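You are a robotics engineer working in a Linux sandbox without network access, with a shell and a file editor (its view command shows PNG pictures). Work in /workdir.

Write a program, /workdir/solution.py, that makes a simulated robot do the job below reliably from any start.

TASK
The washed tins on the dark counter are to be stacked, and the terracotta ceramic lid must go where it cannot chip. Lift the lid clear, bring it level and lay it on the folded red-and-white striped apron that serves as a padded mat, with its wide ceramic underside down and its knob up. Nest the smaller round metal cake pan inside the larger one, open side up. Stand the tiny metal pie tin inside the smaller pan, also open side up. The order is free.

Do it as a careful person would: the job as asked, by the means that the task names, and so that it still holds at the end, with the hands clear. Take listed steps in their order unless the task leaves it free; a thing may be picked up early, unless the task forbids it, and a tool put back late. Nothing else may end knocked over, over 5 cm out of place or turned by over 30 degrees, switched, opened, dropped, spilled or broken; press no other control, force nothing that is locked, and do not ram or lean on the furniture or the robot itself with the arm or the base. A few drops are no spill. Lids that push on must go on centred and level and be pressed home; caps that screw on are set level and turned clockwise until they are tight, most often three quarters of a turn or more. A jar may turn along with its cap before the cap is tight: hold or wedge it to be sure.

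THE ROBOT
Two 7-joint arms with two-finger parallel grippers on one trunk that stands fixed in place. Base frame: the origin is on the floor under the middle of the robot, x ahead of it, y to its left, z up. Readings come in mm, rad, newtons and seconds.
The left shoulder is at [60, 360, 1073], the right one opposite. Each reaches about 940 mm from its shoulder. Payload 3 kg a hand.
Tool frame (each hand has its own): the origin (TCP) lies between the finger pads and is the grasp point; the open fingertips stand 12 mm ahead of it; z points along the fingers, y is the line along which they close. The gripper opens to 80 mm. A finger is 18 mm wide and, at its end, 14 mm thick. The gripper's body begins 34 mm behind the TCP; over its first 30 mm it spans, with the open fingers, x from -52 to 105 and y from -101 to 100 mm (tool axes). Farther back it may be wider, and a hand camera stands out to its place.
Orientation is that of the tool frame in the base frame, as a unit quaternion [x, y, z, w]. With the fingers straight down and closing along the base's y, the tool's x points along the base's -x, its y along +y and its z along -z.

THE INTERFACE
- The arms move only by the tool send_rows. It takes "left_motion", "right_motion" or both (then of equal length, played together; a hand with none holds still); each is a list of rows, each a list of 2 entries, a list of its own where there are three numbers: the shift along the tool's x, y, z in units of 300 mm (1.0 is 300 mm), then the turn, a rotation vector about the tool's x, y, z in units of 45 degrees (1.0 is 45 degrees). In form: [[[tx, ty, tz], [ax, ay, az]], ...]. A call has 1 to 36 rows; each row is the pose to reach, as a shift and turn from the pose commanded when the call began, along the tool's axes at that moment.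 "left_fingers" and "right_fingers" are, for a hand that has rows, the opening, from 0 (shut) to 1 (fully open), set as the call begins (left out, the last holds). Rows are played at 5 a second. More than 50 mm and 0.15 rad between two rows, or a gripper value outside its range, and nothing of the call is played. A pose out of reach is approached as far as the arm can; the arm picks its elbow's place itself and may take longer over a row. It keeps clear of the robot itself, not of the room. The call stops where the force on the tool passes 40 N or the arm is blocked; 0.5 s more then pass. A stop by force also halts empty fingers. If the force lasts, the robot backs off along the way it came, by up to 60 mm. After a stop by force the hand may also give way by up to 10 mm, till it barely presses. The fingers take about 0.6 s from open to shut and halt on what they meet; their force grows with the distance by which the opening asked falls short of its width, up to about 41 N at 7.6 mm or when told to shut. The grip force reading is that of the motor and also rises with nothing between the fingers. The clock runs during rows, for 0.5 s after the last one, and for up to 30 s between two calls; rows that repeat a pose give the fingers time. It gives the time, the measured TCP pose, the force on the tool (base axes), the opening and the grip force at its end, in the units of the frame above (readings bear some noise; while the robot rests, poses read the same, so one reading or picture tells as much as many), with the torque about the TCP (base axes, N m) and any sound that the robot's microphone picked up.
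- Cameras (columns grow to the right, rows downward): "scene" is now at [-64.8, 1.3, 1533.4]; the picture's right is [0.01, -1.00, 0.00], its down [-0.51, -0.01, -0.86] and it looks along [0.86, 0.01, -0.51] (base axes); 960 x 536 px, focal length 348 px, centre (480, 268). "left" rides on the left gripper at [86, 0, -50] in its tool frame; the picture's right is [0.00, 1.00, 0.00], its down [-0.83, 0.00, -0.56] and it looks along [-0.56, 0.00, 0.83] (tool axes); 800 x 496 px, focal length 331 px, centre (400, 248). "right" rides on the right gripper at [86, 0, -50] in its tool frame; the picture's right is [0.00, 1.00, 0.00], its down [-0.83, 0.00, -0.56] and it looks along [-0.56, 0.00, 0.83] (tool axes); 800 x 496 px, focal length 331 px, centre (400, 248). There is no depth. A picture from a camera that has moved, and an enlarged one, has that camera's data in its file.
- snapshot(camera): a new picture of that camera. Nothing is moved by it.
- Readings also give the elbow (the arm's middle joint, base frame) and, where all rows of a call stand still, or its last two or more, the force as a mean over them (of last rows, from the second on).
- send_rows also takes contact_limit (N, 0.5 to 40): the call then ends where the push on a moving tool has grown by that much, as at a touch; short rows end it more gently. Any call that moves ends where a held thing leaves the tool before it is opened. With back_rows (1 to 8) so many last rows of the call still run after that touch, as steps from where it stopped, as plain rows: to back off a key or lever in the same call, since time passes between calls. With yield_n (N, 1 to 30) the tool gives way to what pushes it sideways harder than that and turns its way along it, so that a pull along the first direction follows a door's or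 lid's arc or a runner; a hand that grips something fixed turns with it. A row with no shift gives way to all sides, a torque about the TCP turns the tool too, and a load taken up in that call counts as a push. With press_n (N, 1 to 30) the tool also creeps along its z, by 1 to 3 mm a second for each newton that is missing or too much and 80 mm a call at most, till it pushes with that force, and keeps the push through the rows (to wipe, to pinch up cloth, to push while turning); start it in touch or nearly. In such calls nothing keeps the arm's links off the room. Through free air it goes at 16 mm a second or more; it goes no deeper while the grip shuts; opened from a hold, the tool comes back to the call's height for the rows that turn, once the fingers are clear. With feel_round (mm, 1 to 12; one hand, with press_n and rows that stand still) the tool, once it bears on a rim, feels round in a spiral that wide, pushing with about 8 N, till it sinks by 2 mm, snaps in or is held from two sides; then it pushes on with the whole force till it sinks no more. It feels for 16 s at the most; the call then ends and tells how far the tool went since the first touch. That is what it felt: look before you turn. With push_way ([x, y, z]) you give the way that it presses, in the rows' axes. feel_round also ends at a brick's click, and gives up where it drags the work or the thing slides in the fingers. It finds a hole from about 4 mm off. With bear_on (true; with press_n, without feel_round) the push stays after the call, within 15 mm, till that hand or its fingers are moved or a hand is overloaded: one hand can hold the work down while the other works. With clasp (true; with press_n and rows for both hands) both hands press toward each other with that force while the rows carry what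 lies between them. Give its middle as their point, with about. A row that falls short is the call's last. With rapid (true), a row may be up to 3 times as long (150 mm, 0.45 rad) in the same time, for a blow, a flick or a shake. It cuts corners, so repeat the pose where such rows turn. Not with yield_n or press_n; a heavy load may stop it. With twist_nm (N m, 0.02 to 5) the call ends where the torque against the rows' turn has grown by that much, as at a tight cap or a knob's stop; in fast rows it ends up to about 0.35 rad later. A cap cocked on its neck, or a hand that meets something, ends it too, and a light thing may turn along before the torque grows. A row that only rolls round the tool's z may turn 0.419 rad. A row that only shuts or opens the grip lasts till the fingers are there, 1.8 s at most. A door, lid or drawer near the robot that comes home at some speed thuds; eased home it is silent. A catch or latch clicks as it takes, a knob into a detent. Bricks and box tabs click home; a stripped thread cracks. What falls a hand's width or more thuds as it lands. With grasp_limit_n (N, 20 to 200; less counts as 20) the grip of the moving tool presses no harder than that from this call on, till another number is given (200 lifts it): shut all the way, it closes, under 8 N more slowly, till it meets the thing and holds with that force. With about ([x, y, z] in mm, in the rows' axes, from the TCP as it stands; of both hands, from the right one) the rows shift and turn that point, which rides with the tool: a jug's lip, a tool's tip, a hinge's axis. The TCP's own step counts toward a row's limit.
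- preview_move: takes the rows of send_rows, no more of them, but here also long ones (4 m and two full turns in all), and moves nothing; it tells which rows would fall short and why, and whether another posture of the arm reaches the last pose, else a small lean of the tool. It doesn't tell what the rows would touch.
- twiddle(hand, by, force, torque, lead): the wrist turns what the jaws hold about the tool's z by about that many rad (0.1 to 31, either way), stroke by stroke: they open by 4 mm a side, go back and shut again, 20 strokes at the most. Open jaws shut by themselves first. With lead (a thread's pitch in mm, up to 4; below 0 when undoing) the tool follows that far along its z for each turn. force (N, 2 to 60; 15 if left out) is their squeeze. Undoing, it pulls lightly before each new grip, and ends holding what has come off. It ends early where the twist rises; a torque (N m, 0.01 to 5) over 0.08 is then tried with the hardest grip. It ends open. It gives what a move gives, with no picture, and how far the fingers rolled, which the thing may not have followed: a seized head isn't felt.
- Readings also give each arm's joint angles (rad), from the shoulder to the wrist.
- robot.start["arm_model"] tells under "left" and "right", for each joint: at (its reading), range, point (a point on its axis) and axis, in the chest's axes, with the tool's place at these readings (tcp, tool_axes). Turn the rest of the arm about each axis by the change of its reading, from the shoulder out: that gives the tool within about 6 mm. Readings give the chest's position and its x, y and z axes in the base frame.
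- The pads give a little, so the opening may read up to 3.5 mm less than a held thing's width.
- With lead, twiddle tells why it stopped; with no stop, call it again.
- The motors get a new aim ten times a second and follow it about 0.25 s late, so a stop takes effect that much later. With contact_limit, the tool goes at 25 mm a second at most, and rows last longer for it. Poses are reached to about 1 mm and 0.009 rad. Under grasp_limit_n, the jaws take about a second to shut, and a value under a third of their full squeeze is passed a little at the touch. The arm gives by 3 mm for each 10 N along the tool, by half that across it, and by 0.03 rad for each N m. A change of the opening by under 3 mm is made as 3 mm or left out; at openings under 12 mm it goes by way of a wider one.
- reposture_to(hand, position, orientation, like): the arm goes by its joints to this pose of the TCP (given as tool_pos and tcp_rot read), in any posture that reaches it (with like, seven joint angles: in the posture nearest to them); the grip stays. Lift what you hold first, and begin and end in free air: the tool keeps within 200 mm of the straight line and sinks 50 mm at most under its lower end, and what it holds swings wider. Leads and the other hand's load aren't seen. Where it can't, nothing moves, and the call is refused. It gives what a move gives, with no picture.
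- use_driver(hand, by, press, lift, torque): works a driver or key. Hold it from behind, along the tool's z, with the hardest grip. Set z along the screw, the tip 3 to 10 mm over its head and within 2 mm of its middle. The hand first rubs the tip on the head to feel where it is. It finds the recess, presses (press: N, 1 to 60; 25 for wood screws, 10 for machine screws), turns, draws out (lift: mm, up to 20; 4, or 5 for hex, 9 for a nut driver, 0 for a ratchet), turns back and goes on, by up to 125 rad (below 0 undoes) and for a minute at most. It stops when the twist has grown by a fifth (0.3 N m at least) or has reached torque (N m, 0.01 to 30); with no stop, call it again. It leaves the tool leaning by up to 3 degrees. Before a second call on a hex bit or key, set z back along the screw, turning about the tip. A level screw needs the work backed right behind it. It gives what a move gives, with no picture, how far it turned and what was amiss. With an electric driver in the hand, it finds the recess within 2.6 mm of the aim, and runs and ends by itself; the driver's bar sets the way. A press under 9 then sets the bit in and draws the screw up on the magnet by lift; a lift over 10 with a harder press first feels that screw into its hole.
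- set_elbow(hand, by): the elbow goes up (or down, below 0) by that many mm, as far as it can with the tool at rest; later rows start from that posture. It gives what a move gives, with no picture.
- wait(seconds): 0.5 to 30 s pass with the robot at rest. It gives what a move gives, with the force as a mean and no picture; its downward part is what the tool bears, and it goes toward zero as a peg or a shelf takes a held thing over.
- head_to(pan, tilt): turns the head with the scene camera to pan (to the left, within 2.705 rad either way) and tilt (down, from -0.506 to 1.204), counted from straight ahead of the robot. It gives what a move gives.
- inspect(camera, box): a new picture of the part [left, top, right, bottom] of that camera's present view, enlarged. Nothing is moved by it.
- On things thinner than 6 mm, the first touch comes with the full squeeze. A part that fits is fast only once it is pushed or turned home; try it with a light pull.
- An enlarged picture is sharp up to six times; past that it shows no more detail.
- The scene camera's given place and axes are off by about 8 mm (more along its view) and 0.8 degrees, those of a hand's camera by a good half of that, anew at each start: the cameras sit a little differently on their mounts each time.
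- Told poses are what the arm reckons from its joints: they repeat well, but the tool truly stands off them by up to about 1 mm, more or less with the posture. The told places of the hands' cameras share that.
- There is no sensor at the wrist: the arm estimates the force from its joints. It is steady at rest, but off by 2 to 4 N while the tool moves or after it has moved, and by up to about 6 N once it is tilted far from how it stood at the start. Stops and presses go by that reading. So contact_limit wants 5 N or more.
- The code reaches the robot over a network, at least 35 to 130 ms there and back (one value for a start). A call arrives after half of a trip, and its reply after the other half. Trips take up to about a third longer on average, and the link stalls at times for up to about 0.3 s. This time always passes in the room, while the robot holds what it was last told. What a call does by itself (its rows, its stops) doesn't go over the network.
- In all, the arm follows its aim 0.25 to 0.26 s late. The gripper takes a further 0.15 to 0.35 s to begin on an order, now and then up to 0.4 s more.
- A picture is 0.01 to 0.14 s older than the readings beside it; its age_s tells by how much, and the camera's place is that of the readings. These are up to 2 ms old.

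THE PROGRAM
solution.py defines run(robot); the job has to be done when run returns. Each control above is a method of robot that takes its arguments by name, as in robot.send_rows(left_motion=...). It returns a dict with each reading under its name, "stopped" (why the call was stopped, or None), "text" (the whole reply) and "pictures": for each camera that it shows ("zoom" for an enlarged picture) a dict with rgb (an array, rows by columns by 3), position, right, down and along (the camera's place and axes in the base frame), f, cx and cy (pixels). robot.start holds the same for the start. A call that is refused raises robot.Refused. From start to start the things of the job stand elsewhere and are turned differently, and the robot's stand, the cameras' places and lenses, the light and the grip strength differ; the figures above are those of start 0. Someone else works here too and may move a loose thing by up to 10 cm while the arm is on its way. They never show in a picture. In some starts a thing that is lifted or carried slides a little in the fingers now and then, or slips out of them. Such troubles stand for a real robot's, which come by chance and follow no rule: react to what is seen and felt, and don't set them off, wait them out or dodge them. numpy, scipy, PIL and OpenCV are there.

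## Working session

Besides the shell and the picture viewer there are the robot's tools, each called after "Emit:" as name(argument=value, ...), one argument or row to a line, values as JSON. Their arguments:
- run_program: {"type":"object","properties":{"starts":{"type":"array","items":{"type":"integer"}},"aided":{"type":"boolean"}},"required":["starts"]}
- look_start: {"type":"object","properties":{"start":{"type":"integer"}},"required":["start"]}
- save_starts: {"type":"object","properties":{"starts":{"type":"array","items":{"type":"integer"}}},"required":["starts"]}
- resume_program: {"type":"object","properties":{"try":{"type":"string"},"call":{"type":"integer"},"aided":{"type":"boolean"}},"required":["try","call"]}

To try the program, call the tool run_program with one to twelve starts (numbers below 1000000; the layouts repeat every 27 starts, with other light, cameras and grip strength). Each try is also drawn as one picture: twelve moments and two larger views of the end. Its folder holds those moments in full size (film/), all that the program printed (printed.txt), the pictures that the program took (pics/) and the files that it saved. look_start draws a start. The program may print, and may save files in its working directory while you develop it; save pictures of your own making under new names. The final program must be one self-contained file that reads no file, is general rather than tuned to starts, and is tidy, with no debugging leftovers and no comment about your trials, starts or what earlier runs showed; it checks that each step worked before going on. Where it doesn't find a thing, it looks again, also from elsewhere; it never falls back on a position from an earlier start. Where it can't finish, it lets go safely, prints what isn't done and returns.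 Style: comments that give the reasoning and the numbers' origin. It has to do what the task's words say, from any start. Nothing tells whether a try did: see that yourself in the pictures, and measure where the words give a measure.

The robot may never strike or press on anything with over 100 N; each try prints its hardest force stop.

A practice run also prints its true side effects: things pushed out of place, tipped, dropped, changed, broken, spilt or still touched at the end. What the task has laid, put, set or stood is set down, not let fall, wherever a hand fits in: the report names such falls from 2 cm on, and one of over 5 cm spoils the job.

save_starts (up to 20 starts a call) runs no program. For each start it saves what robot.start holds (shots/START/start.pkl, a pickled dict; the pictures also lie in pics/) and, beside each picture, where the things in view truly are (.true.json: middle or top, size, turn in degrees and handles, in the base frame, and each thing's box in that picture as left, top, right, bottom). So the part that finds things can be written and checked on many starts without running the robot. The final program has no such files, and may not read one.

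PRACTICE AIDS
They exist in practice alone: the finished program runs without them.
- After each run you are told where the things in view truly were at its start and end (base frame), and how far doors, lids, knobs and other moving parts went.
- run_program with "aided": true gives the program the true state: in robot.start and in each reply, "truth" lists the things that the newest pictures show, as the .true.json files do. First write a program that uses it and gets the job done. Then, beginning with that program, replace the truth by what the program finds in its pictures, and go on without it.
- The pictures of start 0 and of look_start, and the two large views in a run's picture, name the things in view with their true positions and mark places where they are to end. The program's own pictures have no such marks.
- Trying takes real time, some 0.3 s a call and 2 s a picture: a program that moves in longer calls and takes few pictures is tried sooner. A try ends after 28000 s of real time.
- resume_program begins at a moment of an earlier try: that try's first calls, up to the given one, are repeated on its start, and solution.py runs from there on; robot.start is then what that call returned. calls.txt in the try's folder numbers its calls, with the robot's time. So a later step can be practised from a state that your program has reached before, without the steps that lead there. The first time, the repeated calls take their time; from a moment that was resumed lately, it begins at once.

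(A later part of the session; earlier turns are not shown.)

View /workdir/ends.png

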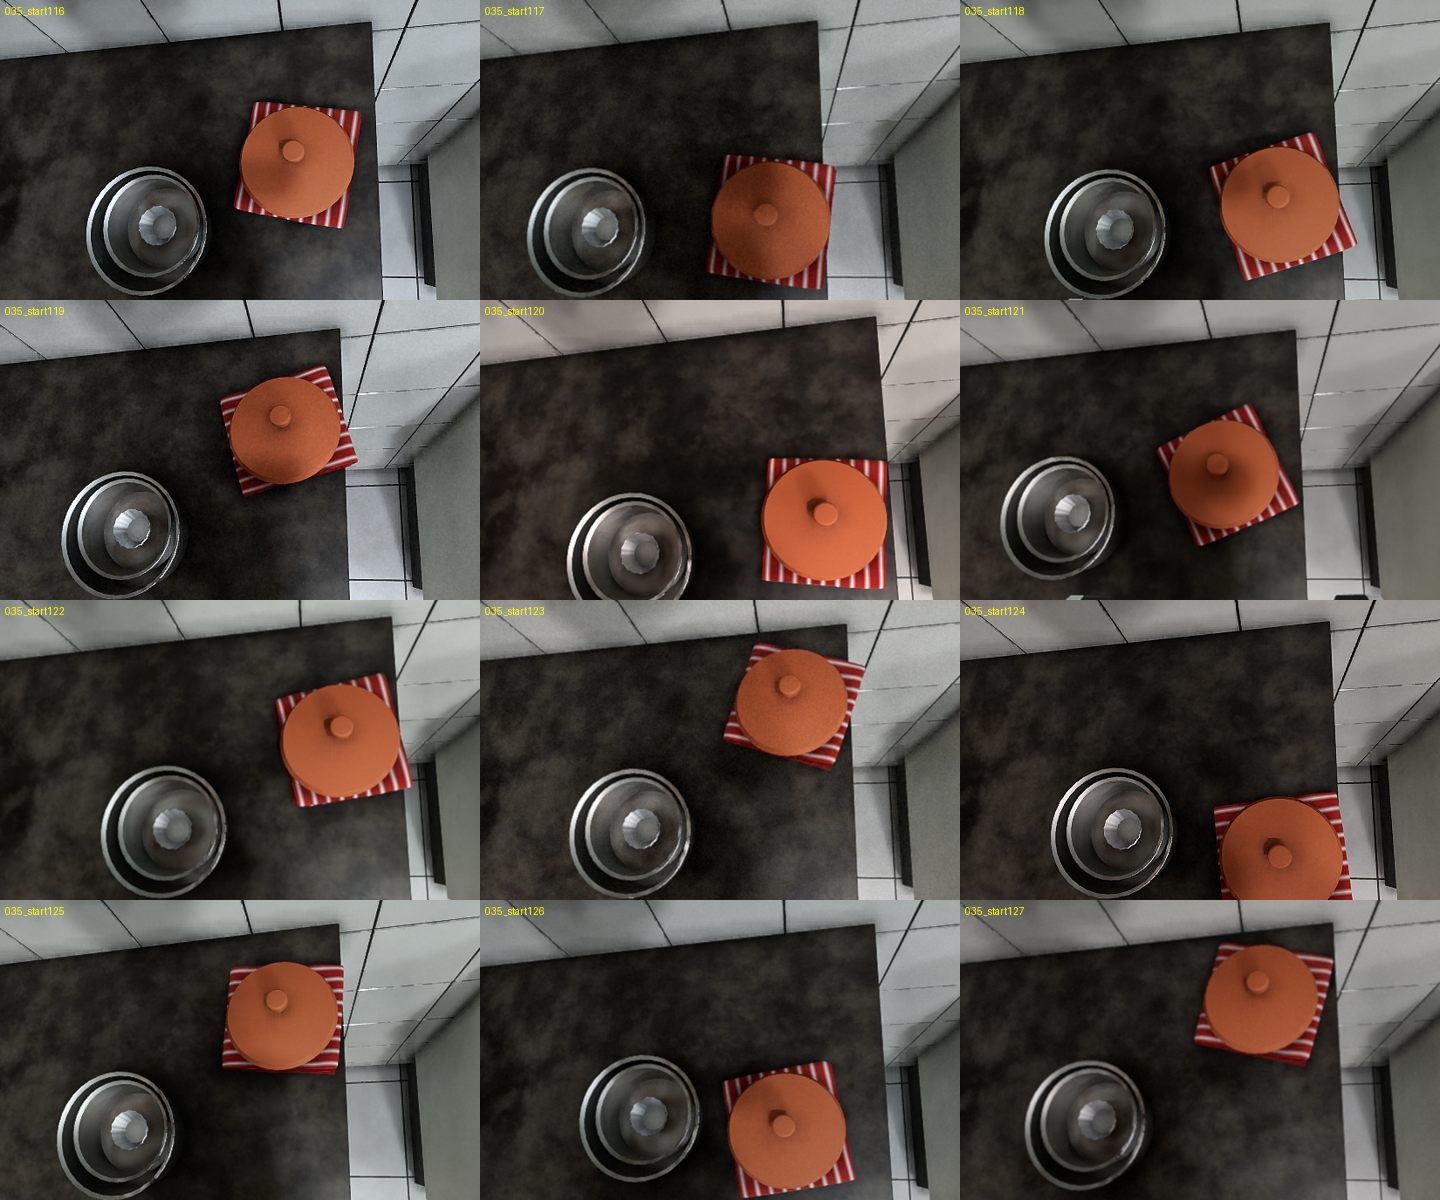

